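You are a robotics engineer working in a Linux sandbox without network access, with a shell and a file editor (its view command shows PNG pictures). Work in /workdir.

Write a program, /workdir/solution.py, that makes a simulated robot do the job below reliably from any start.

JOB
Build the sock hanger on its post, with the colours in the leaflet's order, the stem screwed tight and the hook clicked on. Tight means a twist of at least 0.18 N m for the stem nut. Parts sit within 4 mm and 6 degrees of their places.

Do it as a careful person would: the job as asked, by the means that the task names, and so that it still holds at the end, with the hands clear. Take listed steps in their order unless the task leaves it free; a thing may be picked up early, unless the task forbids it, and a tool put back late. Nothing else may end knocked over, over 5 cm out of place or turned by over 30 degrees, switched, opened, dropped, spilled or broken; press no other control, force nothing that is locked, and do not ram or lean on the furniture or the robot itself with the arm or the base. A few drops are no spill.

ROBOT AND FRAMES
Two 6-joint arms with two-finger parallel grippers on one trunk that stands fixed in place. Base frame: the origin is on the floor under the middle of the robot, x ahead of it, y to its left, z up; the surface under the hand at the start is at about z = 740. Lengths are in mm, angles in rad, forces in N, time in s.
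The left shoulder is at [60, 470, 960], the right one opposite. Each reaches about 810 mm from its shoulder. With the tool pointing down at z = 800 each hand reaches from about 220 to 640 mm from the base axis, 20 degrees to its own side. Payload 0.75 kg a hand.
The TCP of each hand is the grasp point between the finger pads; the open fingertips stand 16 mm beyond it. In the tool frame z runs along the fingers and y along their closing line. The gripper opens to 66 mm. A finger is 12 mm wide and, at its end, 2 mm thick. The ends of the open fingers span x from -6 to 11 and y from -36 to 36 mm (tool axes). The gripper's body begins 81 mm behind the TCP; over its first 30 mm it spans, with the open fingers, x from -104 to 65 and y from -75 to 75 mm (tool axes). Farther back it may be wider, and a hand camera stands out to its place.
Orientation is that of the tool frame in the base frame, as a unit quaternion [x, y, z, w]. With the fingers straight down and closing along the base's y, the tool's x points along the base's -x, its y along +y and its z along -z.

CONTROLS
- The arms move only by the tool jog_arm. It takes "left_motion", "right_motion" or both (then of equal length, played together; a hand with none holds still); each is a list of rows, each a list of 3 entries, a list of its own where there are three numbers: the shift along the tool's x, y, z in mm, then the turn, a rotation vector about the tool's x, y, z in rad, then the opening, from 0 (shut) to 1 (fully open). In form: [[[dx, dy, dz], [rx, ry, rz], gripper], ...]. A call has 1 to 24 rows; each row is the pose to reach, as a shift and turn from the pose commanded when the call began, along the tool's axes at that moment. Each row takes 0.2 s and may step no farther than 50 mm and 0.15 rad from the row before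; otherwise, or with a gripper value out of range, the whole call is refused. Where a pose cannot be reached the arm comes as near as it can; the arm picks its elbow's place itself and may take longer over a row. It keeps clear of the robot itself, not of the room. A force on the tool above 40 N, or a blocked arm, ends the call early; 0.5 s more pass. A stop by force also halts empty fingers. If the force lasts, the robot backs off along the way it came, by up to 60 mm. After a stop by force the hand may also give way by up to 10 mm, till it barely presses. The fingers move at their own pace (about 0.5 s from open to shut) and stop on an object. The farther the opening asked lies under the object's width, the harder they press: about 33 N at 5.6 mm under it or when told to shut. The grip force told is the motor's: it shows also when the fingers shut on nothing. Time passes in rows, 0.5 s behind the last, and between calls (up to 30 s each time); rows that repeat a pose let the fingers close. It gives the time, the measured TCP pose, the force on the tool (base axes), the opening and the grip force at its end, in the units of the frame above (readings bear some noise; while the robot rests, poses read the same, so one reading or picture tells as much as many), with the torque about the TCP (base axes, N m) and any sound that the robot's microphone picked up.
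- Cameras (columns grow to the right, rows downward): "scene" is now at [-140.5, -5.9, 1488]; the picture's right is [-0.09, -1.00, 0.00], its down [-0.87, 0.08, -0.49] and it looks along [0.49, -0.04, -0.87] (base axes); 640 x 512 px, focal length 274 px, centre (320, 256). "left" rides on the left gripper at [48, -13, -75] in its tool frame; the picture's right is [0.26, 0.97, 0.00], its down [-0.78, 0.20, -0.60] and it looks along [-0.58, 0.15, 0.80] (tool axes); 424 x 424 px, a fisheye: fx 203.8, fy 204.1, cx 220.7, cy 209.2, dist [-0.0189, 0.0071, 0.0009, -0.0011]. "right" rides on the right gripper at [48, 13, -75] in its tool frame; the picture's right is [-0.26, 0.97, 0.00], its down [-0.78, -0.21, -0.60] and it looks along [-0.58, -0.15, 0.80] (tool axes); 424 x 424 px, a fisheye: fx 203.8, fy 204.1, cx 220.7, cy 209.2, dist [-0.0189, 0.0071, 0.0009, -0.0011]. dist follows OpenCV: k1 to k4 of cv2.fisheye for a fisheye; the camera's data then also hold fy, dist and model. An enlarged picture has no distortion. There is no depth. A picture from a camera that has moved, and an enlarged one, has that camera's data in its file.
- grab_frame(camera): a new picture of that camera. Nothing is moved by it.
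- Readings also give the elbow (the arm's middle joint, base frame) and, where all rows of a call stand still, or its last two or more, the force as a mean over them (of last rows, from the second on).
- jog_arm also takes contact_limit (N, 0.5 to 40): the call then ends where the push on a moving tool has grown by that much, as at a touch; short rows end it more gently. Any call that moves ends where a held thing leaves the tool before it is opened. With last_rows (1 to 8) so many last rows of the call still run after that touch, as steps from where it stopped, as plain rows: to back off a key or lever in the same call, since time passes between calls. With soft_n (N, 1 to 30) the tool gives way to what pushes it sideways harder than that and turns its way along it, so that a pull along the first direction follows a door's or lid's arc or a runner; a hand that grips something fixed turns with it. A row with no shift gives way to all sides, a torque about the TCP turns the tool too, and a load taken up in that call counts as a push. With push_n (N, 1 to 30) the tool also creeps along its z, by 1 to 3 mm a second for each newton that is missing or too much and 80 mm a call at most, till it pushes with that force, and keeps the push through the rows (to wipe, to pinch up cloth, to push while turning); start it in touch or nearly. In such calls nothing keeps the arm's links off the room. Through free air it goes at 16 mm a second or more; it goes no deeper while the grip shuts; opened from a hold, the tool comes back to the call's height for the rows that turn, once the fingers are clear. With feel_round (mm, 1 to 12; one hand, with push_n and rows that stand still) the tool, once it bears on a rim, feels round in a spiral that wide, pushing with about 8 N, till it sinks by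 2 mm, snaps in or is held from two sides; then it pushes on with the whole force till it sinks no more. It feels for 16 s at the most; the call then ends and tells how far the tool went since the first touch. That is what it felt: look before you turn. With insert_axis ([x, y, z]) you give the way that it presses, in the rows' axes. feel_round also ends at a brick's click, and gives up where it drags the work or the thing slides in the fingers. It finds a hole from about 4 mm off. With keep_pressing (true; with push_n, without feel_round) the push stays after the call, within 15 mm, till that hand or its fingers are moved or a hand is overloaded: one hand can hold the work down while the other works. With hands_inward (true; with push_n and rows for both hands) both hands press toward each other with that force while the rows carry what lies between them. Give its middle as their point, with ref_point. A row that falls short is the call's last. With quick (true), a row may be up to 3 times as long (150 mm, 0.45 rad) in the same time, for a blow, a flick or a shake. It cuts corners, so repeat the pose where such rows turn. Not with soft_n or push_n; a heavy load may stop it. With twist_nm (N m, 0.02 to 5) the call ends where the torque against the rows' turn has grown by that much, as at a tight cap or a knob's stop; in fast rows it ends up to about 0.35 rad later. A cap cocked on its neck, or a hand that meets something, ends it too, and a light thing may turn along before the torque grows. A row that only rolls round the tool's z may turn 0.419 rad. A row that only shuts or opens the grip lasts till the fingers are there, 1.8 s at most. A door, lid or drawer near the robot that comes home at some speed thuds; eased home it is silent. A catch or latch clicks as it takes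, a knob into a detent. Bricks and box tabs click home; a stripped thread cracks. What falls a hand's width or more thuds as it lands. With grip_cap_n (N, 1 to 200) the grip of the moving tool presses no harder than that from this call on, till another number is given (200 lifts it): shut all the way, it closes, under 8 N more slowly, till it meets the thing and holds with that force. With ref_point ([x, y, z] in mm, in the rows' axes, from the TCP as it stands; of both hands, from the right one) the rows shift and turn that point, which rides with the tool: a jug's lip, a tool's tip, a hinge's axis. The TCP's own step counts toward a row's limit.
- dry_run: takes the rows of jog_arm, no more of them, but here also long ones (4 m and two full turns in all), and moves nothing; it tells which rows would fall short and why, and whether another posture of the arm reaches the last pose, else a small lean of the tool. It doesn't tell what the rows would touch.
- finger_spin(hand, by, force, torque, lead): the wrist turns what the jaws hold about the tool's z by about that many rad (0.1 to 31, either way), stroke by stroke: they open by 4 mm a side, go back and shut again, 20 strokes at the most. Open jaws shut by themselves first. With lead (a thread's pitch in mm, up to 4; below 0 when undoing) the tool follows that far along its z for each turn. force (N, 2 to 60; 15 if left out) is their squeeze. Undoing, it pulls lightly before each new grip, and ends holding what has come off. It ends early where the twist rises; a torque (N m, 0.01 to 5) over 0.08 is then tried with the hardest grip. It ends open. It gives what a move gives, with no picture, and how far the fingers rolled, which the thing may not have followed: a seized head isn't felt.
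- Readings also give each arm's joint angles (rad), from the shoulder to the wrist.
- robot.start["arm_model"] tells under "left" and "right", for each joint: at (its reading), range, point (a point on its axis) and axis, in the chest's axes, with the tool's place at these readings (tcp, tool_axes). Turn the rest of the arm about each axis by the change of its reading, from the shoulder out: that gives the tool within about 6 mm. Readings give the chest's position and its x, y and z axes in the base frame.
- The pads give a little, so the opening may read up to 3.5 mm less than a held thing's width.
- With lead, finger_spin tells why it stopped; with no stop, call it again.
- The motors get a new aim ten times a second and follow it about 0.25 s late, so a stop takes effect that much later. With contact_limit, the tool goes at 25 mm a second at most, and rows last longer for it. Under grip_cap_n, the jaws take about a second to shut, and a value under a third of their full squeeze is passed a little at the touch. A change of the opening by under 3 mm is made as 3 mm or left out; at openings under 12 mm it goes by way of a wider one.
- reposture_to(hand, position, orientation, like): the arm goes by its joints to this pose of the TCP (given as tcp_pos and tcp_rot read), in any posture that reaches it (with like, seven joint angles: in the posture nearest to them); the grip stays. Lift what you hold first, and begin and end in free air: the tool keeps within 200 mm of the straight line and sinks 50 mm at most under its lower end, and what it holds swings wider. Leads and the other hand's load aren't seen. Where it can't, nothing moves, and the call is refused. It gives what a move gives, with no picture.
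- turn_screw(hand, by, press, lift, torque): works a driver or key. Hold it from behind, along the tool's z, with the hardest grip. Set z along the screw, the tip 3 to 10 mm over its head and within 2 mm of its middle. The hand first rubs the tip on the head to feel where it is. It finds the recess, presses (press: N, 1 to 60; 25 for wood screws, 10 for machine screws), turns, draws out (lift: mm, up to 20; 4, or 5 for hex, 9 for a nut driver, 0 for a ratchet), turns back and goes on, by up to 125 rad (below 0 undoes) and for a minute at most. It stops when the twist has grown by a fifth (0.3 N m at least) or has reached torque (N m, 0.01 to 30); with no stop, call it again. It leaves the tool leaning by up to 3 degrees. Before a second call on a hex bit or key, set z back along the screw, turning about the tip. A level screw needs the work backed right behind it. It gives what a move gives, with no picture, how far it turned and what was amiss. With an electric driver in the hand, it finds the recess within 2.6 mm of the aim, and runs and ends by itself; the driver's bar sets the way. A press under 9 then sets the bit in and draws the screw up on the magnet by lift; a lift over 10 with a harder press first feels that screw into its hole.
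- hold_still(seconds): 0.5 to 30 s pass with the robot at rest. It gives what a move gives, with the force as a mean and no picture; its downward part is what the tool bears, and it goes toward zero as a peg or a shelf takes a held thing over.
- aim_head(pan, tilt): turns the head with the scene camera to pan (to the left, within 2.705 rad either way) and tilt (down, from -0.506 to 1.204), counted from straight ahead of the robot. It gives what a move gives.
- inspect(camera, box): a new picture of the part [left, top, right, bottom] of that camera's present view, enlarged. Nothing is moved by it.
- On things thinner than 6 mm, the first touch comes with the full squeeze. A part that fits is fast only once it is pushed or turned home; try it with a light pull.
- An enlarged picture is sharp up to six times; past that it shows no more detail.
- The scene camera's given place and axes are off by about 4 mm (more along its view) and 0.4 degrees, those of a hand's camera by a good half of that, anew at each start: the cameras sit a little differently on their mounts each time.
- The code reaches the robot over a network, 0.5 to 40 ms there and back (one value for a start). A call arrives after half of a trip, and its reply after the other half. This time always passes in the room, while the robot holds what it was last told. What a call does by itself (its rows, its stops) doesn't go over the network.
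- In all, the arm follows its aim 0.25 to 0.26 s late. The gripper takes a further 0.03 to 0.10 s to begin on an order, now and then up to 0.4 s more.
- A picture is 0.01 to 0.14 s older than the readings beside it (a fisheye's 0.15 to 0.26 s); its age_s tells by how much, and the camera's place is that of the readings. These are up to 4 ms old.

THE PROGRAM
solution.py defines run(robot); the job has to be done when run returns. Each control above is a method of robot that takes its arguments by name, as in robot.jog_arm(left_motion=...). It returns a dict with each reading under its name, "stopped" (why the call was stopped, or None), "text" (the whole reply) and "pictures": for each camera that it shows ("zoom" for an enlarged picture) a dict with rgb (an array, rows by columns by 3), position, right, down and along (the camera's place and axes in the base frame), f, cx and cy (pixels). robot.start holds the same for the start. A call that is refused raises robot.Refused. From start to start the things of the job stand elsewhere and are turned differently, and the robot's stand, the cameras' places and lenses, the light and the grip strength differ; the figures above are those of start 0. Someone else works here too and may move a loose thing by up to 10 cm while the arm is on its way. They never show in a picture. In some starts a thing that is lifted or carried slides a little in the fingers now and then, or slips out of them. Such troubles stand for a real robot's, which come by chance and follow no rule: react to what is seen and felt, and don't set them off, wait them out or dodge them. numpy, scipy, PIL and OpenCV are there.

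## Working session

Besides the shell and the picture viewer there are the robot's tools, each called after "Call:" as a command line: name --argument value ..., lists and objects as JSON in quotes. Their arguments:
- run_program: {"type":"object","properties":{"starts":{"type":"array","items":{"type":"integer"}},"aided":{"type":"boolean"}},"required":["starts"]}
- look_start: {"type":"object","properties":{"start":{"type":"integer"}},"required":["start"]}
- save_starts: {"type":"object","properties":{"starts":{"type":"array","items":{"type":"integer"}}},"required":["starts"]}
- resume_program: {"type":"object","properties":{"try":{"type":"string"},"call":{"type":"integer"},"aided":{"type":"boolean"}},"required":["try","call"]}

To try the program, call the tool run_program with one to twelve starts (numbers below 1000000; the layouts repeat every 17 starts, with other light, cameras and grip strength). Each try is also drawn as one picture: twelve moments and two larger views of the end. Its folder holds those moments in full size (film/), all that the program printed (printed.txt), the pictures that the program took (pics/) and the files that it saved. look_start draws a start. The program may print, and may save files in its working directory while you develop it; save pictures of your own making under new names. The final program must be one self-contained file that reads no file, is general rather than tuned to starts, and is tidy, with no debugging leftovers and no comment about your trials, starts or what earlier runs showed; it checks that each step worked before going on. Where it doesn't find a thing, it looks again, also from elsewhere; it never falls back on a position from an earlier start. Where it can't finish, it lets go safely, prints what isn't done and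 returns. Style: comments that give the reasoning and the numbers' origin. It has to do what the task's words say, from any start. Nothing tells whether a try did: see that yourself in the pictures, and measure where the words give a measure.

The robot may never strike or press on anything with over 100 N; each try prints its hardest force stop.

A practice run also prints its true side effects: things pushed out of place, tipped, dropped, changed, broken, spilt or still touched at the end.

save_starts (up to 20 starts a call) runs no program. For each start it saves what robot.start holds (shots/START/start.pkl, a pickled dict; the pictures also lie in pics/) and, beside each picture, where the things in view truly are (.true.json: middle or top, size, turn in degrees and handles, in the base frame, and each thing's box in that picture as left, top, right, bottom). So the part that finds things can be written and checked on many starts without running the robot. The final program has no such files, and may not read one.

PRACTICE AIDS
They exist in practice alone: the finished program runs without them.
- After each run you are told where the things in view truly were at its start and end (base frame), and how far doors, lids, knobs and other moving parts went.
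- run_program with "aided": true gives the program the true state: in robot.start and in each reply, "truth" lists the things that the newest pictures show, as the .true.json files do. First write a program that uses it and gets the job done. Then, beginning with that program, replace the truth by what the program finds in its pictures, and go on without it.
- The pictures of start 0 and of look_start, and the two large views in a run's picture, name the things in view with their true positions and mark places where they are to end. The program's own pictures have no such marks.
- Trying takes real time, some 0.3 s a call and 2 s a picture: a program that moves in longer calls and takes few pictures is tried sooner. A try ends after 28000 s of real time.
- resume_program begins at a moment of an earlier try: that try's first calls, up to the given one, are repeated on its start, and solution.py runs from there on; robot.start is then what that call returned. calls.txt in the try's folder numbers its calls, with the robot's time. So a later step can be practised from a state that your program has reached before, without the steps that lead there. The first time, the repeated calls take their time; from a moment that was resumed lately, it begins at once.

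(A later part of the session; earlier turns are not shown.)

```bash
cd /workdir && cat src/e_world.py src/f_survey.py
```

```text
# ---------------------------------------------------------------------------
# The things in the room, and ways between them
# ---------------------------------------------------------------------------

class Thing:
    def __init__(self, name, shape, T=None, rests=(), grasps=None):
        self.name, self.shape, self.rests, self.grasps = name, shape, rests, grasps
        self.T = T                            # where it stands; None in a hand or while lost
        self.held = None                      # its pose in the tool frame, while a hand has it
        self.lay = self.plan = None           # where and with what plan it was last picked up
        self.racked = shape is RACK or rests is RACK_RESTS    # a piece of a rack, or an arm still in one
        self.mounted = False


def clearance(P, pad, obstacles, most=30.0):
    """For each set of points in P, how far it stays from the obstacles beyond each point's pad."""
    flat, pad = np.array(P.reshape(-1, 3).T, np.float32, order="C"), np.broadcast_to(pad, P.shape[:-1]).ravel()
    far, reach = np.full(len(pad), float(most)), most + pad.max(initial=0)
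    for shape, T in obstacles:
        corners, back = apply(T, shape.corners), np.float32(inv(T))
        low, high = np.float32([corners.min(0) - reach, corners.max(0) + reach])[..., None]
        near = np.nonzero(((flat > low) & (flat < high)).all(0))[0]
        if len(near):
            far[near] = np.minimum(far[near], shape.distance(back[:3, :3] @ flat[:, near] + back[:3, 3:], reach) - pad[near])
    return far.reshape(P.shape[:-1]).min(-1)


def gripper_clearance(tools, width, obstacles):
    """The farther a point is from the TCP, the less surely it is placed: its pad is 4 % of that."""
    skin = gripper_shape(round(width)).skin
    return clearance(apply(tools, skin), 0.04 * np.linalg.norm(skin, axis=1), obstacles)


def hand_clearance(hand, tools, width, obstacles, load=None):
    """The clearance of gripper, forearm and a load (shape, pose in the tool frame) at these poses."""
    elbows = joint_frames(hand.side, inverse(hand.side, tools))[1]
    least = np.minimum(gripper_clearance(tools, width, obstacles),
                       clearance(apply(elbows, np.outer(np.arange(0, FOREARM, 40), EZ)), 50, obstacles))
    if load is not None:
        least = np.minimum(least, clearance(apply(tools @ load[1], load[0].skin), 0, obstacles))
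    return least


def arm_bodies(hand, T, width):
    """The hand's gripper and forearm as obstacles, with the tool at T."""
    return [(gripper_shape(round(width)), T), (FOREARM_SHAPE, joint_frames(hand.side, inverse(hand.side, T))[1])]


def raised(hand, T, height):
    """T lifted, and drawn in towards the shoulder as far as it takes to keep it in reach."""
    T = shift(z=height) @ T
    w = T[:3, 3] - WRIST_TO_TCP * T[:3, 2] - shoulder(hand.side)
    most = np.sqrt(max(598 ** 2 - w[2] ** 2, 0))
    return shift(*-polar(max(0.0, norm(w[:2]) - most) * min(1, height / 30), heading(w))) @ T


class World:
    def __init__(self, robot):
        self.link = Link(robot)
        self.hands = [Hand(self.link, "left"), Hand(self.link, "right")]
        self.head, self.head_fix = View(robot.start["pictures"]["scene"]), np.eye(4)
        self.things = [Thing("furniture", FURNITURE, np.eye(4))]
        self.hub = self.add("hub", HUB, rests=HUB_RESTS)
        self.arms = [self.add(f"{colour} peg arm", ARMS[colour], rests=RACK_RESTS, grasps=ARM_GRASPS)
                     for colour in 2 * COLOURS]
        self.disc = self.add("disc", DISC, rests=DISC_RESTS, grasps=DISC_GRASPS)
        self.nut = self.add("stem nut", NUT, rests=NUT_RESTS, grasps=NUT_GRASPS)
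        self.hook = self.add("hook", HOOK, rests=HOOK_RESTS, grasps=HOOK_GRASPS)
        self.post, self.leaflet = self.add("post", POST), self.add("leaflet", LEAFLET)
        self.racks = [self.add("rack", RACK) for _ in self.arms]
        self.board = self.add("board", BOARD, rests=BOARD_RESTS)

    def add(self, *description, **more):
        self.things.append(Thing(*description, **more))
        return self.things[-1]

    def rack_at(self, T):
        """The pieces of the rack that has a slot at T, and the arms in it. Its slots span 132 mm."""
        return [thing for thing in self.things
                if thing.racked and thing.T is not None and norm(gap(T, thing.T)[:3]) < 150]

    def move(self, thing, T):
        """Note a thing's new place. With an arm in a rack go that rack and its other arms."""
        old = thing.T
        for other in self.rack_at(old) if thing.racked and old is not None else []:
            other.T = nudged(other.T, gap(old, T) * [1, 1, 1, 0, 0, 1], old[:3, 3])
        thing.T = T

    def look(self, points, margin):
        """An enlarged picture from the head that holds these points."""
        view = self.link.enlarge("scene", self.head.project(apply(inv(self.head_fix), points)), margin, 85)
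        view.camera = self.head_fix @ view.camera
        return view

    def other(self, hand):
        return self.hands[hand is self.hands[0]]

    def holder(self, thing):
        return next((hand for hand in self.hands if hand.load is thing), None)

    def standing(self, *but):
        return [(thing.shape, thing.T) for thing in self.things if thing.T is not None and thing not in but]

    def bodies(self, hand):
        """A hand with its load, as it is now."""
        load = [(hand.load.shape, hand.at @ hand.load.held)] if hand.load else []
        return arm_bodies(hand, hand.at, hand.width) + load

    def route(self, hand, target, margin=14.0):
        """Joint angles to target: up, across and down, as low as keeps the margin. None if blocked."""
        obstacles = self.standing() + self.bodies(self.other(hand))
        load = hand.load and (hand.load.shape, hand.load.held)
        width = max(hand.width, hand.opening)
        ends = np.array([hand.at, target])
        at_ends = np.minimum(hand_clearance(hand, ends, width, obstacles, load), margin) - 1.5

        def free(path):
            """Near either end it needs no more clearance than that end has."""
            fine = np.vstack([path, (path[1:] + path[:-1]) / 2])
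            tools = hand.pose_at(fine)
            away = np.linalg.norm(tools[:, None, :3, 3] - ends[:, :3, 3], axis=2)
            need = np.minimum((at_ends + 0.15 * np.maximum(away - 30, 0)).min(1), margin)
            return (hand_clearance(hand, tools, width, obstacles, load) >= need).all()

        def climb(T, q, slant):
            """The ever longer ways up from T, and whether something stood in the way of the next."""
            ways = [q[None]]
            for height in (30, 60, 90, 120, 160, 210):
                step = hand.joints_for(raised(hand, shift(*slant * min(height, 60)) @ T, height))
                if joint_room(step) < min(joint_room(q), 0) - 0.03 or np.abs(step - ways[-1][-1]).max() > 0.7:
                    break
                if not free(np.array([ways[-1][-1], step])):
                    return ways, True
                ways.append(np.vstack([ways[-1], step]))
            return ways, False

        rises = []
        for T, q in zip(ends, (hand.joints, hand.joints_for(target))):
            ways, blocked = climb(T, q, np.zeros(3))
            if blocked:
                ways = max([ways] + [climb(T, q, polar(0.5, a))[0] for a in np.arange(8) * 45 * DEG], key=len)
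            rises.append(ways)
        for up, down in sorted(itertools.product(*rises), key=lambda pair: len(pair[0]) + len(pair[1])):
            across = np.vstack([up[-1], hand.swing(up[-1], down[-1])])
            if free(across):
                return np.vstack([up[1:], across[1:], down[-2::-1]])
        return None

    def go(self, hand, target):
        """Move a hand through free air. The other hand, if it is empty, gets out of the way."""
        hand.leave()
        mate = self.other(hand)
        ahead, load = np.array([target, target @ shift(z=55)]), hand.load and (hand.load.shape, hand.load.held)
        if mate.load is None and hand_clearance(hand, ahead, hand.opening, self.bodies(mate), load).min() < 25:
            self.park(mate)
        path = self.route(hand, target)
        for blocker in (mate, hand) if mate.load is None else (hand,):
            if path is None:
                self.park(blocker)
                path = self.route(hand, target)
        if path is None:
            raise Trouble(f"no free way for the {hand.name} hand")
        hand.follow(path)

    def park(self, hand):
        """Beside the work and above everything, where the hand hides nothing from the head."""
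        hand.leave()
        target = tool_at([330, -480 * hand.side, 1000], 0, 0)
        if norm(gap(hand.at, target)[:3]) > 20:
            path = self.route(hand, target)
            path = self.route(hand, target, 3.0) if path is None else path
            if path is None:
                raise Trouble(f"the {hand.name} hand is hemmed in")
            hand.follow(path)


# ---------------------------------------------------------------------------
# Finding the things from the head, reading the leaflet, calibrating the arms
# ---------------------------------------------------------------------------

WORK_AREA = ((200, 860), (-640, 640))     # as far as the hands can reach
FOUND = 0.5                               # true fits score 0.6 to 0.8, false ones under 0.45
FAINT = 0.36                              # white on white scores from 0.4, and 0.2 where it is lost


def head_views(world):
    """Enlarged pictures from the head that cover the work area."""
    for hand in world.hands:
        world.park(hand)
    return [world.look(list(itertools.product((240, 800), (y - 240, y + 240), (TABLE, 830))), 0)
            for y in (-350, 0, 350)]


def overviews(world):
    """Sets of pictures of the table: from the head, then from each free hand over its own side."""
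    yield head_views(world)
    for hand, (x, y) in itertools.product(world.hands, ((300, 420), (480, 420), (300, 200), (450, 230))):
        spot = np.array([x + 70, -y * hand.side, TABLE])
        T = tool_at([x, spot[1], 1000], heading(spot - shoulder(hand.side)), 20 * DEG)
        if hand.load is None and hand.room(T) > 0.05:
            world.go(hand, T)
            yield [hand.look(spot + list(itertools.product((-130, 130), (-150, 150), [0])), 0)]
            world.park(hand)


def sighting(world, thing, views):
    """The pose at which these views show a thing; None if they do not.

    What is known hides it, but for the racks and their other colours: those may have gone with it.
    """
    known = [other for other in world.things[1:] if other is not thing and other.T is not None]
    hiders = [(other.shape, other.T) for other in known
              if other.shape is thing.shape or not (other.racked and thing.racked)]
    # It can be neither where its twin is nor under the leaflet, though much there looks like it.
    taken = [(other.shape, other.T) for other in known if other.shape in (thing.shape, LEAFLET)]
    area = np.array(WORK_AREA)
    if world.post.T is not None:
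        area[1] = np.clip(area[1], *world.post.T[1, 3] + np.array([-1, 1]) * (TABLE_SIDE - 15))
    for fit in search(thing.shape, thing.rests, views, hiders + [hand.gripper for hand in world.hands], area,
                      RACK if thing.racked else None):
        if fit.score > FOUND and clearance(apply(fit.T, thing.shape.skin)[None], 0, taken)[0] > -3:
            return fit.T
    return None


def find(world, thing, *view_sets):
    """Look for a thing all over the table: in the views at hand, then in new ones from elsewhere."""
    for views in itertools.chain(view_sets, overviews(world)):
        T = sighting(world, thing, views)
        if T is not None:
            return world.move(thing, T)
    thing.T = None
    raise Trouble(f"the {thing.name} is not in sight")


def find_leaflet(world, hub):
    """The leaflet is the big white sheet behind the hub. Returns its pose and a close picture."""
    whole = View(world.link.robot.grab_frame(camera="scene")["pictures"]["scene"])
    sheet = np.array(list(itertools.product(np.arange(-30, 330, 24), np.arange(-240, 241, 24), [0])))
    on = (np.abs(sheet[:, 0] - 150) < 150) & (np.abs(sheet[:, 1]) < 212)
    feet = np.array(list(itertools.product(np.arange(170, 500, 8), np.arange(-300, 301, 8), [0])))
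    feet = feet + [*hub[:2, 3], TABLE]
    white = sample(whole.likeness("white"), whole.project(feet[:, None] + apply(LEAFLET_LEAN, sheet)))
    T = shift(*feet[np.argmax(white[:, on].mean(1) - white[:, ~on].mean(1))]) @ LEAFLET_LEAN
    view = world.look(apply(T, LEAFLET.corners), 10)
    fit = refine(LEAFLET, T, spread([10, 10, 4], [1, 2, 6]), [view], sigmas=(16, 8, 4, 2, 1.2))
    if fit.score < FOUND:
        raise Trouble("the leaflet is not in sight")
    return fit.T, view


def read_leaflet(view, T):
    """The colours in the order of the steps, each with the heading of its two sockets.

    Steps 2 to 5 each show their part in the panel's corner; the view from above shows the star,
    its top being the side away from the robot. The places are in mm on the sheet.
    """
    def colours(patches):
        tints = []
        for patch in patches:
            L = np.log(sample(view.rgb, view.project(apply(T, patch))[None])[0] + 6)
            chroma = L[:, ::2] - L[:, 1:2]
            tint = chroma - np.median(chroma, 0)          # against the paper round the print
            tints.append(unit(np.linalg.norm(tint, axis=1) @ tint))
        match = np.array(tints) @ unit([CHROMA[colour][1] for colour in COLOURS]).T
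        order = max(itertools.permutations(range(4)), key=lambda order: match[range(4), order].sum())
        if match[range(4), order].min() < 0.6:
            raise Trouble("the leaflet's colours cannot be made out")
        return [COLOURS[k] for k in order]

    square = np.array(list(itertools.product(np.arange(-7, 7.1, 0.7), np.arange(-9, 9.1, 0.7), [0])))
    steps = colours([square + place for place in ((260, 9, 0), (260, -92, 0), (260, -193, 0), (173, 111, 0))])
    ray = np.array(list(itertools.product(np.r_[-33:-13, 14:34], np.arange(-4.5, 4.6, 0.5), [0])))
    star = colours([apply(shift(44, -101) @ rot_z(k * 45 * DEG), ray) for k in range(4)])
    return [(colour, star.index(colour) * 45 * DEG) for colour in steps]


def fit_errors(hands, seen_from, hub):
    """The arms' errors and the hub's place that make all sightings of the hub agree."""
    def errors(x, hand):
        return x[3:].reshape(2, -1)[hands.index(hand)] * ERROR_SIZES

    def hub_at(x):
        return shift(*x[:2]) @ hub @ rot_z(x[2] * DEG)

    def misses(x):
        # A sighting is good to about 0.4 mm and 0.2 degrees.
        return np.concatenate([x[3:], x[:3] / 20] + [
            gap(hub_at(x), hand.true_camera(q, given, errors(x, hand)) @ seen) / np.repeat([0.4, 0.2 * DEG], 3)
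            for hand, q, given, seen in seen_from])

    start = np.concatenate([np.zeros(3)] + [hand.errors / ERROR_SIZES for hand in hands])
    x = least_squares(misses, start, loss="soft_l1").x
    for hand in hands:
        hand.errors = errors(x, hand)
    return hub_at(x)


def seat_camera(hand):
    """Where the hand's camera sees its own fingertips tells how it sits on its mount."""
    tips = fingertip_shape(hand.width)
    view = hand.look(apply(hand.at, tips.corners), 8)
    view.hiders = []
    fit = locate(tips, hand.at, spread(2.5, 0.1), [view], reach=8)
    note('tips', view=pack(view), T=fit.T); say('tips', hand.name, '%.2f' % fit.score, fmt(gap(np.eye(4), inv(hand.at) @ fit.T)))  # DEV
    if fit.score > FOUND:
        hand.seat[:3] = (hand.at - fit.T)[:3, 3] @ view.camera[:3, :3]


def calibrate(world, hub):
    """Each hand looks at the hub from several sides. Returns the hub's pose as both agree on it."""
    seen_from = []
    for hand in world.hands:
        towards, count = heading(hub[:3, 3] - shoulder(hand.side)), 0
        for turn, lean, back, up in ((0, 20, 90, 85), (45, 30, 60, 80), (-45, 30, 60, 80), (0, 35, 50, 75),
                                     (0, 5, 130, 70), (25, 15, 180, 95), (-20, 20, 110, 90), (0, 10, 170, 110)):
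            way = towards + turn * DEG * hand.side
            T = tool_at(hub[:3, 3] - polar(back, way, -up), way, lean * DEG)
            if count == 5 or hand.room(T) < 0.05:
                continue
            if not hand.seat.any():
                seat_camera(hand)
            world.go(hand, T)
            view = hand.look(apply(hub, HUB.corners), 12 if count else 35)
            fit = locate(HUB, hub, spread(15, 5), [view], [], 15 if count else 45, 2 if count else 5)
            note('cal', view=pack(view), T=fit.T); say('cal', hand.name, '%.2f' % fit.score, fmt(gap(hub, fit.T)))  # DEV
            if fit.score > FOUND:
                count += 1
                seen_from.append((hand, view.joints, view.given, inv(view.camera) @ fit.T))
                hub = fit_errors(world.hands, seen_from, hub)
        if count < 3:
            raise Trouble(f"the {hand.name} hand's camera does not find the hub")
        world.park(hand)
    return hub


def survey(world):
    """Find all things and calibrate the arms. Returns the leaflet's colours with their headings."""
    world.head_fix = np.eye(4)
    for thing in world.things[1:]:
        thing.T = None
    views = head_views(world)
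    find(world, world.hub, views)
    world.post.T = world.hub.T
    world.leaflet.T, close = find_leaflet(world, world.hub.T)
    colours = read_leaflet(close, world.leaflet.T)
    for thing in (*world.arms, world.disc, world.nut, world.hook, world.board):
        thing.T = sighting(world, thing, views)
    # The head's camera sits a little off, and all that it saw is off alike.
    hub = calibrate(world, world.hub.T)
    world.head_fix = shift(*(hub - world.hub.T)[:3, 3])
    for thing in world.things[1:]:
        if thing.T is not None:
            thing.T = hub if thing.shape in (HUB, POST) else world.head_fix @ thing.T
    for arm, rack in zip(world.arms, world.racks):
        if arm.T is None:
            find(world, arm)
        rack.T = arm.T @ rot_y(-DROOP)
    return colours
```

```bash
cd /workdir && cat src/g_grasps.py src/j_job.py src/i_mounting.py
```

```text
# ---------------------------------------------------------------------------
# Choosing grasps
# ---------------------------------------------------------------------------

APPROACH = 55.0               # from here the hand looks at a thing, then goes straight to it
PICK_GAP, RELEASE_GAP = 14.0, 8.0     # by how much the fingers are wider than the thing


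class Grasp:
    """The tool's pose in a thing's frame, the thing's width there, and what speaks against it."""

    def __init__(self, T, width, cost, mounts):
        self.T, self.width, self.cost = T, width, cost
        self.mounts = mounts                  # whether the thing may be pushed home by it


def pinches(shape, point, closing, approach, width, leans, spins=(0,), depths=(10,), cost=0.0, mounts=True):
    """Grasps across a point: leaning about the closing line, spun about z, the camera to either side.

    depth is how far beyond the TCP the point lies between the fingers; their tips are at 16.
    """
    grasps = []
    for lean, spin, depth, flip in itertools.product(leans, spins, depths, (1, -1)):
        axes = np.c_[np.cross(closing, approach), closing, approach] * [flip, flip, 1]
        T = rot_z(spin * DEG) @ pose(axes, point) @ rot_y(flip * lean * DEG) @ shift(-3, 0, -depth)
        grasps.append(Grasp(T, width, cost + 0.05 * (depth - min(depths)), mounts))
    free = gripper_clearance(stack(grasps), width + RELEASE_GAP, [(shape, np.eye(4))]) > 0.5
    return [grasp for grasp, ok in zip(grasps, free) if ok]


def stack(grasps):
    return np.array([grasp.T for grasp in grasps])


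def arm_grasps():
    """Over the tenon, where a push does not tip the bar; farther out or flat, only to pass it on."""
    bar, grasps = ARMS["blue"], []
    for x, cost in ((3, 0.0), (10, 0.3), (17, 0.7), (25, 1.2)):
        grasps += pinches(bar, (x, 0, 9), EY, -EZ, 12, range(-50, 56, 5), cost=cost)
    for x, cost in ((96, 0.0), (130, 0.3)):
        grasps += pinches(bar, (x, 0, 7), EY, -EZ, 12, range(-60, 61, 15), cost=cost, mounts=False)
    for x, way in itertools.product((40, 96), (EY, -EY)):
        grasps += pinches(bar, (x, 0, 7), EZ, way, 14, range(-30, 31, 15), depths=(13,), cost=1, mounts=False)
    return grasps


# Nut and hook lie with their x or y upright. A grasp from their upper end can stand them up; by
# the others they are only laid down anew. Where a part is thin, the tool can also lean sideways.
STANDING_LEANS, OTHER_LEANS = range(35, 71, 5), range(80, 151, 10)


def nut_grasps():
    spins = np.arange(156, 205, 6)
    return (pinches(NUT, (0, 0, 33), EY, -EZ, 2 * NUT_RADIUS, STANDING_LEANS, spins, (7, 11))
            + pinches(NUT, (0, 0, 33), EY, -EZ, 2 * NUT_RADIUS, OTHER_LEANS, spins, (7, 11), mounts=False)
            + pinches(NUT, (0, 0, 8), EY, -EZ, 21.8, range(70, 151, 10), range(144, 217, 6), (12,), 0.7, False)
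            + pinches(NUT, (0, 0, 61), EY, -EZ, 7.8, range(40, 131, 10), range(130, 231, 10), (12,), 1, False))


def hook_grasps():
    grasps = []
    for up in (1, -1):
        spins = 90 * up + np.arange(-12, 13, 6)
        grasps += pinches(HOOK, (0, 0, 12), EY, -EZ, 2 * CAP_RADIUS, STANDING_LEANS, spins, (11, 13))
        grasps += pinches(HOOK, (0, 0, 12), EY, -EZ, 2 * CAP_RADIUS, OTHER_LEANS, spins, (11, 13), mounts=False)
        for angle, (leans, depth) in itertools.product(np.arange(50, 281, 15) * DEG, (
                ((-15, 0, 15), 13.5), ((-30, 30), 15), ((-55, -42, 42, 55), 16.5))):
            out = np.array([np.sin(angle), 0, -np.cos(angle)])
            grasps += pinches(HOOK, LOOP_MIDDLE * EZ + LOOP_RADIUS * out, out, up * EY, 2 * WIRE_RADIUS,
                              leans, depths=(depth,), cost=1.5, mounts=False)
    return grasps


ARM_GRASPS, NUT_GRASPS, HOOK_GRASPS = arm_grasps(), nut_grasps(), hook_grasps()
DISC_GRASPS = pinches(DISC, (0, 0, 13), EY, -EZ, 2 * DISC_BOSS, range(0, 51, 10), range(0, 360, 12))
SCREW_GRASPS = pinches(NUT, (0, 0, 36), EY, -EZ, 2 * NUT_RADIUS, range(20, 56, 5), depths=(9,))


def bearings(point, spins, leans, width=0):
    """Poses in which the fingers, this far apart, bear on a point with the lowest edge of their tips."""
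    return [Grasp(tool_at(point, spin * DEG, lean * DEG) @ shift(-8, 0, -16), width, lean / 100, False)
            for spin in spins for lean in leans]


ARM_POKES = bearings([1, 0, BAR_TOP], range(0, 360, 15), range(0, 51, 10))
DISC_POKES = [poke for a in range(0, 360, 45) for poke in bearings(polar(10, a * DEG, DISC_TOP), [a + 180], (10, 30, 50))]
# The fingers pinch the hook's wire, the loop between them, and stand on the shoulder of its cap.
SHOULDER_GRASPS = [grasp for a in (-15, 0, 15, 165, 180, 195)
                   for grasp in bearings(polar(3, a * DEG, CAP_TOP), [a], range(40, 66, 5), 2 * WIRE_RADIUS)]


def strain(hand, stages):
    """The cost of going through these stages (first axis) of tool poses; infinite if it can't."""
    q = hand.joints_for(stages)
    room = hand.room(stages).min(0)
    smooth = np.abs(np.diff(q, axis=0, prepend=q[:1])).max((0, -1)) < 0.9
    # A nearly straight elbow or wrist has to turn far for a small correction.
    cost = 4 * np.maximum(0.25 - room, 0) + np.maximum(0.6 - q[..., 4].min(0), 0)
    return np.where((room > 0.02) & smooth, cost, np.inf)


def crowding(hand, costs, stages, widths, obstacles):
    """Adds to the finite costs what nearness to obstacles at these stages costs."""
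    least = np.where(np.isfinite(costs), 30.0, 0)
    for width, tools in itertools.product(np.unique(widths), stages):
        which = (least > 0.3) & (widths == width)
        if which.any():
            least[which] = np.minimum(least[which], hand_clearance(hand, tools[which], width, obstacles))
    return costs + np.where(least > 0.3, 0.2 * np.maximum(5 - least, 0) + 0.01 * (30 - least), np.inf)


def pick_costs(hand, T, grasps, obstacles):
    """For each grasp, the cost of taking a thing at T and lifting it."""
    tools = T @ stack(grasps)
    stages = np.array([tools @ shift(z=-APPROACH), tools, shift(z=30) @ tools])
    costs = strain(hand, stages) + [grasp.cost for grasp in grasps]
    widths = np.array([grasp.width + PICK_GAP for grasp in grasps])
    # A fingertip may brush the table: the soft arm gives way by a few millimetres at 2 N.
    obstacles = [(shape, shift(z=-4 * (shape is FURNITURE)) @ at) for shape, at in obstacles]
    return crowding(hand, costs, stages[1::-1], widths, obstacles)


class Seat:
    """Where a part belongs. Each way is a list of the part's poses on its way in, up to its release."""

    def __init__(self, T, ways, handicaps, mouth, references):
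        self.T, self.ways, self.handicaps = T, T @ np.array(ways), np.array(handicaps, float)
        self.mouth = mouth                    # how high the part stands when it rests on the rim
        self.references = references          # the things that show the cameras where the seat is

    def costs(self, hand, grasps, obstacles, slack=-0.3):
        """By way and grasp, the cost of mounting the part and drawing the hand back.

        To save time, a way is left out unless it promises to come within slack of the grasp's best.
        """
        tools = np.swapaxes(self.ways, 0, 1)[:, :, None] @ stack(grasps)
        stages = np.concatenate([tools, tools[-1:] @ shift(z=-25)])
        hopes = self.handicaps[:, None] + [grasp.cost if grasp.mounts else np.inf for grasp in grasps]
        possible = np.isfinite(hopes) & (hand.room(tools[0]) > 0)
        hopes[~possible] = np.inf
        hopes[possible] += strain(hand, stages[:, possible])
        costs, each = np.full(hopes.shape, np.inf), np.arange(len(grasps))
        widths = np.array([grasp.width + RELEASE_GAP for grasp in grasps])
        for way in np.argsort(hopes, 0):
            hope = np.where(hopes[way, each] < costs.min(0) + slack, hopes[way, each], np.inf)
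            costs[way, each] = crowding(hand, hope, stages[:, way, each][[-2, -1, 1]], widths, obstacles)
        return costs


HANDOVER_GAP = 16.0           # the least that the two grippers stay apart


def plan_handover(world, giver, gives, give_costs, take_costs, obstacles):
    """The cheapest way to pass a peg arm to the other hand: (cost, give, take, the arm's pose, approach)."""
    taker, edge = world.other(giver), world.hub.T[0, 3] - TABLE_FRONT
    give_costs = give_costs + [10.0 * (grasp.mounts and len(gives) > 1) for grasp in gives]
    best = [np.argsort(costs)[:min(60, np.isfinite(costs).sum())] for costs in (give_costs, take_costs)]
    if not len(best[0]) or not len(best[1]):
        return None
    gives, takes = [gives[k] for k in best[0]], [ARM_GRASPS[k] for k in best[1]]
    offered, taken = stack(gives), stack(takes)
    backs = np.array([np.eye(4)] + [shift(*APPROACH * unit([x, 0, -1])) for x in (0, 1, -1)])
    apart = np.array([gripper_clearance(taken[:, None] @ backs, takes[0].width + PICK_GAP, [(gripper_shape(24), T)])
                      for T in offered])
    # The taker comes straight on where it can, else aslant from the side away from the giver.
    back = 1 + np.argmax(apart[..., 1:] - [0, 4, 4], -1)
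    apart = np.minimum(apart[..., 0], np.take_along_axis(apart, back[..., None], -1)[..., 0])
    pairs = np.add.outer(give_costs[best[0]], take_costs[best[1]])
    pairs += np.where(apart > HANDOVER_GAP, 0.05 * (30 - apart) + 0.3 * (back > 1), np.inf)
    # They meet above the hanger, well beyond the table's edge, with the thing as upright as may be.
    choices = list(itertools.product(edge + np.array([30, 85, 140]), (-80, 0, 80), range(0, 360, 15),
                                     (0, 25, -25), (0, 45, -45, 90, -90)))
    x, y, yaw, pitch, roll = np.array(choices, float).T
    meetings = rot_z(yaw * DEG) @ rot_y(pitch * DEG) @ rot_x(roll * DEG)
    meetings[:, :3, 3] = np.c_[x, y, 0 * x + 985] - meetings[:, :3, :3] @ offered[:, :3, 3].mean(0) / 2
    ease = [np.array([strain(hand, meetings @ np.array([T, T @ shift(z=-APPROACH)])[:, None]) for T in tools])
            for hand, tools in ((giver, offered), (taker, taken))]
    total = pairs[..., None] + ease[0][:, None] + ease[1] + (np.abs(pitch) + np.abs(roll)) / 60 + 2 * (x < edge + 60)
    for k in np.argsort(total, None)[:60]:
        i, j, m = np.unravel_index(k, total.shape)
        if not np.isfinite(total[i, j, m]):
            break
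        tools = meetings[m] @ offered[i], meetings[m] @ taken[j]
        if taker.room(tools[1] @ backs[back[i, j]]) > 0 and all(
                hand_clearance(hand, T[None], 30, obstacles + arm_bodies(mate, U, 24))[0] > HANDOVER_GAP - 2
                for hand, T, mate, U in ((giver, tools[0], taker, tools[1]), (taker, tools[1], giver, tools[0]))):
            return total[i, j, m], gives[i], takes[j], meetings[m], backs[back[i, j]]
    return None


def cornered(corner, tilt, inset, z):
    """A peg arm's pose in its seat's frame, tipped both ways so that one corner of its tenon is lowest.

    corner gives the signs of its x and y. It lies inset from both walls, and z above the hub's top.
    """
    x, y = corner
    place = shift(x * (SOCKET_HALF - inset), y * (SOCKET_HALF - inset), z)
    return place @ rot_y(x * tilt) @ rot_x(-y * tilt) @ shift(-x * BAR_HALF, -y * BAR_HALF, TENON)


def arm_seat(world, angle):
    """The tenon has 0.5 mm of play and no chamfer, and the arm is placed to about 1 mm.

    So it goes in corner first: that corner dips into the socket 4 mm clear of the walls (1.8 mm
    deep at 12 degrees), is drawn into the socket's corner, and is set upright against both walls.
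    Fingers that would meet the hub's boss let go with the tenon half in.
    """
    ways, handicaps = [], []
    for corner, tilt, proud in itertools.product(itertools.product((-1, 1), repeat=2), (12, 8), (0, 10)):
        inset = tilt / 4 + 1
        ways.append([cornered(corner, share * tilt * DEG, *place) for share, place in (
            (1, (inset, 14)), (1, (inset, 3)), (1, (inset, -8)), (1, (-4, -8)), (0, (-4, -7)), (0, (-1, -12)))]
            + [shift(z=proud)])
        handicaps.append(0.1 * proud + 0.2 * (12 - tilt) + 0.1 * corner[0])
    return Seat(world.hub.T @ rot_z(angle) @ shift(SOCKET_RADIUS), ways, handicaps, TENON, [world.hub])


def peg_seat(world, level, top, proud, references):
    """A seat on a round peg that reaches from level to top above the hub; the part may be turned any way.

    It slides on by itself until it stands proud by so much.
    """
    mouth = top - level
    ways = [[rot_z(spin) @ shift(z=z) for z in (mouth + 12, mouth + 3, mouth - 9, proud)] for spin in ALL_ROUND]
    return Seat(world.hub.T @ shift(z=level), ways, 0 * ALL_ROUND, mouth, references)


# ---------------------------------------------------------------------------
# The job, and getting over mishaps
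# ---------------------------------------------------------------------------

MISHAPS = (Trouble, ValueError, IndexError, cv2.error)    # a picture without the thing can upset a fit


def regroup(world):
    """After a mishap: note what has left the fingers, and get both hands clear of the work."""
    world.link.call("hold_still", seconds=1)
    for hand in world.hands:
        if hand.load and hand.shut_on(hand.grasp.width) and not hand.load.mounted:
            hand.follow(hand.line(raised(hand, hand.at, 25), 8))
        else:
            let_go(hand)
    for hand in world.hands:
        if hand.load is None:
            world.park(hand)


def persist(world, step, *arguments):
    """Do a step, and after a mishap take it up again from the state that things are then in."""
    for tries in range(5, -1, -1):
        try:
            for hand in world.hands:
                hand.leave()
            if tries < 5:
                regroup(world)
            return step(world, *arguments)
        except MISHAPS as trouble:
            say('TROUBLE', trouble, '' if isinstance(trouble, Trouble) else traceback.format_exc()); snap(world, 'trouble')  # DEV
            if not tries:
                raise
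            print(f"Trying again, since {trouble}.")


def mount(world, thing, seat, finish):
    """Bring a part into its seat, unless it is there already, and finish it off."""
    hand = world.hands[0]
    if not thing.mounted:
        hand = fetch(world, thing, seat)
        world.link.heard = ""
        insert(world, hand, seat)
    finish(world, hand, thing, seat)
    snap(world, thing.name + ' done')  # DEV


def pair_off(world, colour, angle):
    """Both arms of a colour, each with the socket that it is the easier to bring to."""
    arms = [arm for arm in world.arms if arm.shape is ARMS[colour]]
    seats = [arm_seat(world, angle + turn) for turn in (0, np.pi)]
    for arm in arms:
        if arm.T is None:
            find(world, arm)

    def cost(order):
        plans = [plan_for(world, arm, seat) for arm, seat in zip(arms, order)]
        return sum(plan.cost if plan else 100 for plan in plans)

    return zip(arms, min((seats, seats[::-1]), key=cost))


def top_parts(world):
    """Disc, nut and hook in the leaflet's order, each with its seat and what finishes it off."""
    hub, disc, nut, level = world.hub, world.disc, world.nut, BOSS_TOP + DISC_TOP
    return [(disc, peg_seat(world, BOSS_TOP, STUD_TOP, 0, [hub, *world.arms]), press_home),
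            (nut, peg_seat(world, level, STUD_TOP, THREAD, [disc, hub]), screw_tight),
            (world.hook, peg_seat(world, level + NUT_COLLAR, level + NUT_TOP, 2, [nut, disc]), click_on)]


def build(world, done):
    colours = persist(world, survey)
    snap(world, 'surveyed', colours=colours)  # DEV
    for thing, seat, _ in top_parts(world):
        persist(world, clear_away, thing, seat)
    for colour, angle in colours:
        for arm, seat in persist(world, pair_off, colour, angle):
            persist(world, mount, arm, seat, press_home)
            done.append(arm)
    for thing, seat, finish in top_parts(world):
        persist(world, mount, thing, seat, finish)
        done.append(thing)


def withdraw(world):
    """Set down whatever is still held, and take both hands away."""
    if any(hand.load for hand in world.hands):
        regroup(world)
    for hand in world.hands:
        if hand.load:
            set_aside(world, hand)
    for hand in world.hands:
        world.park(hand)


def run(robot):
    robot = Counted(robot)  # DEV
    world, done = World(robot), []
    WORLD.append(world)  # DEV
    for step, arguments in ((build, [done]), (functools.partial(persist, step=withdraw), [])):
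        try:
            step(world, *arguments)
        except MISHAPS as trouble:
            print(f"Giving up, since {trouble}.")
    missing = [thing.name for thing in (*world.arms, world.disc, world.nut, world.hook) if thing not in done]
    print("Not done: " + ", ".join(missing) if missing else "The sock hanger is built.")
    say('END', missing); save()  # DEV


# ---------------------------------------------------------------------------
# Mounting the parts
# ---------------------------------------------------------------------------

def height(seat, T):
    return float((inv(seat.T) @ T)[2, 3])


def present(world, hand, seat, attempt=0):
    """Hold the load over its seat, with the other hand watching. Returns the way in, another at each attempt."""
    thing, mate = hand.load, world.other(hand)
    costs = seat.costs(hand, [hand.grasp], world.standing(), 1.0)[:, 0]
    ways = seat.ways[np.argsort(costs)[:max(1, (costs < costs.min() + 0.9).sum())]]
    way = ways[attempt % len(ways)]
    say('way', np.argsort(costs)[attempt % len(ways)], np.sort(costs)[:len(ways)])  # DEV
    tools = way @ inv(thing.held)
    if norm((mate.at - seat.T)[:3, 3]) < 170:
        world.park(mate)
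    world.go(hand, tools[0])
    watch(world, hand, thing, way[[0, -1]], np.array([tools[0], tools[-1], tools[-1] @ shift(z=-APPROACH)]))
    return way


def take_aim(world, hand, seat, part):
    """Measure and correct until the load hangs at this pose, just clear of its seat."""
    thing = hand.load
    for _ in range(4):
        if not measure(world, hand, thing, seat):
            raise Trouble(f"the cameras do not find the {thing.name} over its seat")
        slip = gap(hand.grasp.T, inv(thing.held))
        if norm(slip[:3]) > 8 or norm(slip[3:]) > 8 * DEG:    # the way in was chosen for another grasp
            hand.grasp = Grasp(inv(thing.held), hand.grasp.width, 0, hand.grasp.mounts)
            raise Trouble(f"the {thing.name} has slid in the fingers")
        target = part @ inv(thing.held)
        off = norm(gap(hand.at @ thing.held, part)[:3])
        if off > 3:
            hand.follow(hand.line(target, 6))
        hand.settle(target, 0.6)
        if off < 3:
            break


def drive(hand, path):
    """Go along a path of joint angles in touch with the work."""
    stopped = hand.play(hand.leading(path)[0])
    if stopped:
        raise Trouble(f"the {hand.name} arm was stopped: {stopped}")


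def press(hand, start, *tools):
    """Go slowly through these poses. The arm is soft: 3 mm too far presses with 2 N."""
    drive(hand, np.vstack([hand.line(T, 2, before) for before, T in zip((start,) + tools, tools)]))


def insert(world, hand, seat):
    """Lead the load into its seat, as far as it goes with a light push."""
    thing = hand.load

    def caught():
        return measure(world, hand, thing, seat) and height(seat, hand.at @ thing.held) < seat.mouth - 5

    for attempt in range(5):
        way = present(world, hand, seat, attempt)
        take_aim(world, hand, seat, way[1])
        press(hand, *way[1:-1] @ inv(thing.held))
        say('  deep', fmt(gap(np.eye(4), inv(seat.T) @ hand.at @ thing.held)))  # DEV
        if caught():
            break
        if thing not in world.arms:                       # a round hole can be found by feel
            hand.relax()
            hand.send([hand.commanded()] * 2, push_n=6, feel_round=3, insert_axis=(-hand.commanded()[2, :3]).tolist())
            say('  felt', hand.link.reply['text'][-300:])  # DEV
            if caught():
                break
        hand.follow(hand.line(way[0] @ inv(thing.held), 6))
    else:
        raise Trouble(f"the {thing.name} does not go into its place")
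    press(hand, hand.at, shift(z=-4) @ way[-1] @ inv(thing.held))
    thing.mounted = True
    thing.T = shift(z=max(0.0, height(seat, hand.at @ thing.held)) - height(seat, way[-1])) @ way[-1]


def come_over(world, thing, seat, grasps):
    """Bring the best suited hand 12 mm above one of these grasps of a mounted part, and measure there.

    Returns the hand and the grasp.
    """
    costs = [pick_costs(hand, thing.T, grasps, world.standing(thing)) for hand in world.hands]
    h, k = np.unravel_index(np.argmin(costs), np.shape(costs))
    if np.isinf(costs[h][k]):
        raise Trouble(f"no hand can get at the {thing.name} in its place")
    hand, grasp = world.hands[h], grasps[k]
    above = shift(z=12) @ thing.T @ grasp.T
    world.park(world.other(hand))
    hand.opening = grasp.width and grasp.width + PICK_GAP
    world.go(hand, above @ shift(z=-30))
    hand.follow(hand.line(above, 10))
    watch(world, hand, thing, thing.T[None], np.array([above, thing.T @ grasp.T, above @ shift(z=-APPROACH)]))
    measure(world, hand, thing, seat)
    hand.settle(shift(z=12) @ thing.T @ grasp.T, 1.0)
    return hand, grasp


def seen_home(world, hand, thing, seat, tolerance):
    seen = measure(world, hand, thing, seat)
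    say('  seated', thing.name, seen, fmt(gap(np.eye(4), inv(seat.T) @ thing.T)))  # DEV
    return seen and height(seat, thing.T) < tolerance


def press_home(world, hand, thing, seat):
    """A bar or disc that stands proud would hold the nut up: press it down with shut fingertips."""
    if hand.load is thing:
        let_go(hand)
    pokes, tolerance = (DISC_POKES, 2.0) if thing is world.disc else (ARM_POKES, 1.2)
    for overshoot in (6, 10, 16):
        if seen_home(world, hand, thing, seat, tolerance):
            return
        hand = come_over(world, thing, seat, pokes)[0]
        above = hand.at
        press(hand, above, shift(z=-12 - height(seat, thing.T) - overshoot) @ above)
        hand.follow(hand.line(above @ shift(z=-25), 10))
    if not seen_home(world, hand, thing, seat, tolerance):
        raise Trouble(f"the {thing.name} is not all the way down")


PITCH, THREAD = 1.25, 8.0     # an M8 thread; the nut takes it up over the last 8 mm
TIGHT = 0.18 + 0.05           # the twist asked for (N m), and what a reading of it may be off
STROKE_STEP = 8 * DEG         # just under the most that one row may turn


def plan_stroke(world, nut):
    """The hand and the tool's poses for the longest clockwise stroke round the nut.

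    No hand reaches the nut from straight above, so the tool leans and swings round it.
    """
    turns, best = np.arange(2 * np.pi, -2 * np.pi, -STROKE_STEP), (None, [])
    for hand, grasp in itertools.product(world.hands, SCREW_GRASPS):
        tools = nut.T @ rot_z(turns) @ grasp.T
        q = hand.joints_for(tools)
        able = (hand.room(tools) > 0.08) & (hand.room(tools @ shift(z=-40)) > -0.05) & (q[:, 4] > 0.4)
        able[1:] &= np.abs(np.diff(q, axis=0)).max(1) < 0.45
        able[able] = hand_clearance(hand, tools[able], grasp.width + 18, world.standing(nut)) > 6
        for ok, run in itertools.groupby(range(len(turns)), able.item):
            run = list(run)
            if ok and len(run) > len(best[1]):
                best = hand, tools[run]
    if len(best[1]) < 5:
        raise Trouble("no hand can turn the stem nut")
    return best


def stroke(hand, tools, steps):
    """Swing through the tool's poses in so many steps, and give the torque about the vertical after each.

    It bears down a little, so that the thread takes.
    """
    for part in np.array_split(hand.joints_for(shift(z=-2) @ tools[1:]), steps):
        drive(hand, part)
        yield hand.told("wrist_torque")[2]


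def screw_tight(world, hand, nut, seat):
    """Screw the nut down stroke by stroke, the last of them in small steps, until it is tight."""
    if hand.load is nut:
        let_go(hand)
    left = height(seat, nut.T) if measure(world, hand, nut, seat) else 0.0
    nut.T = seat.T @ shift(z=THREAD / 2)
    hand, tools = plan_stroke(world, nut)
    steps, wide = len(tools) - 1, 2 * NUT_RADIUS + 18
    lead = PITCH * steps * STROKE_STEP / (2 * np.pi)
    world.park(world.other(hand))
    hand.opening = wide
    world.go(hand, tools[0] @ shift(z=-40))
    hand.follow(hand.line(tools[0], 10))
    say('stroke', hand.name, len(tools), 'lean %.0f' % (angle_between(tools[0][:3, 2], -EZ) / DEG), 'left %.1f' % left)  # DEV
    # The torque that is read has the joints' friction in it, alike in every stroke. An empty stroke tells it.
    frictions = list(stroke(hand, tools, steps))
    say('  frictions', np.array(frictions))  # DEV
    for _ in range(int((THREAD + 3) / lead)):
        drive(hand, hand.joints_for(tools[-2::-1]))
        hand.settle(tools[0], 1.5, 1)
        hand.grip(0)
        if not hand.shut_on(2 * NUT_RADIUS):
            raise Trouble("the fingers missed the stem nut")
        left, twists = left - lead, [0.0]
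        idle = frictions if left < 1 else frictions[-1:]
        for torque, friction in zip(stroke(hand, tools, len(idle)), idle):
            twists.append(torque - friction)
            if min(twists[-2:]) > TIGHT:                  # two readings, since one alone may be a stray
                break
        say('  twists %.1f' % left, np.array(twists[1:]), hand.width, (hand.at - tools[-1])[:3, 3])  # DEV
        hand.grip(wide)
        if min(twists[-2:]) > TIGHT:
            break
    else:
        raise Trouble("the stem nut does not come tight")
    nut.T = seat.T
    hand.follow(hand.line(hand.at @ shift(z=-30), 10))
    watch(world, hand, nut, nut.T[None], hand.at[None])
    if not seen_home(world, hand, nut, seat, 2.0):
        raise Trouble("the stem nut is not down on the disc")
    nut.T = seat.T
    print(f"The stem nut is down, and tightened with {twists[-1]:.2f} N m.")


def push_until_click(hand, seat, give):
    """Push down ever harder, until the click or until the fingers have slid by give mm; then let go."""
    q, z = hand.joints, hand.at[2, 3]
    for force in range(6, 31, 3):                         # a push fit takes 5 to about 25 N
        stopped = hand.bear(q, -force * EZ, seat.T[:3, 3])
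        say('  push', force, hand.at[:3, 3] - hand.pose_at(q)[:3, 3], hand.told('force'), hand.width)  # DEV
        if stopped or hand.link.reply.get("heard") or hand.at[2, 3] < z - give:
            break
    hand.relax()
    let_go(hand)


def click_on(world, hand, hook, seat):
    """A pinch on the cap slides at about 20 N. If that is too little, the fingers stand on the cap."""
    def clicked():
        return seen_home(world, hand, hook, seat, 2.0) and "snap" in world.link.heard

    if hand.load is hook:
        push_until_click(hand, seat, 3.5)
    if not clicked():
        hand, grasp = come_over(world, hook, seat, SHOULDER_GRASPS)
        hand.follow(hand.line(shift(z=2) @ hook.T @ grasp.T, 5))
        hand.grip(0)
        press(hand, hand.at, shift(z=-5) @ hand.at)
        push_until_click(hand, seat, 8)
        if not clicked():
            raise Trouble("the hook has not clicked on")
```

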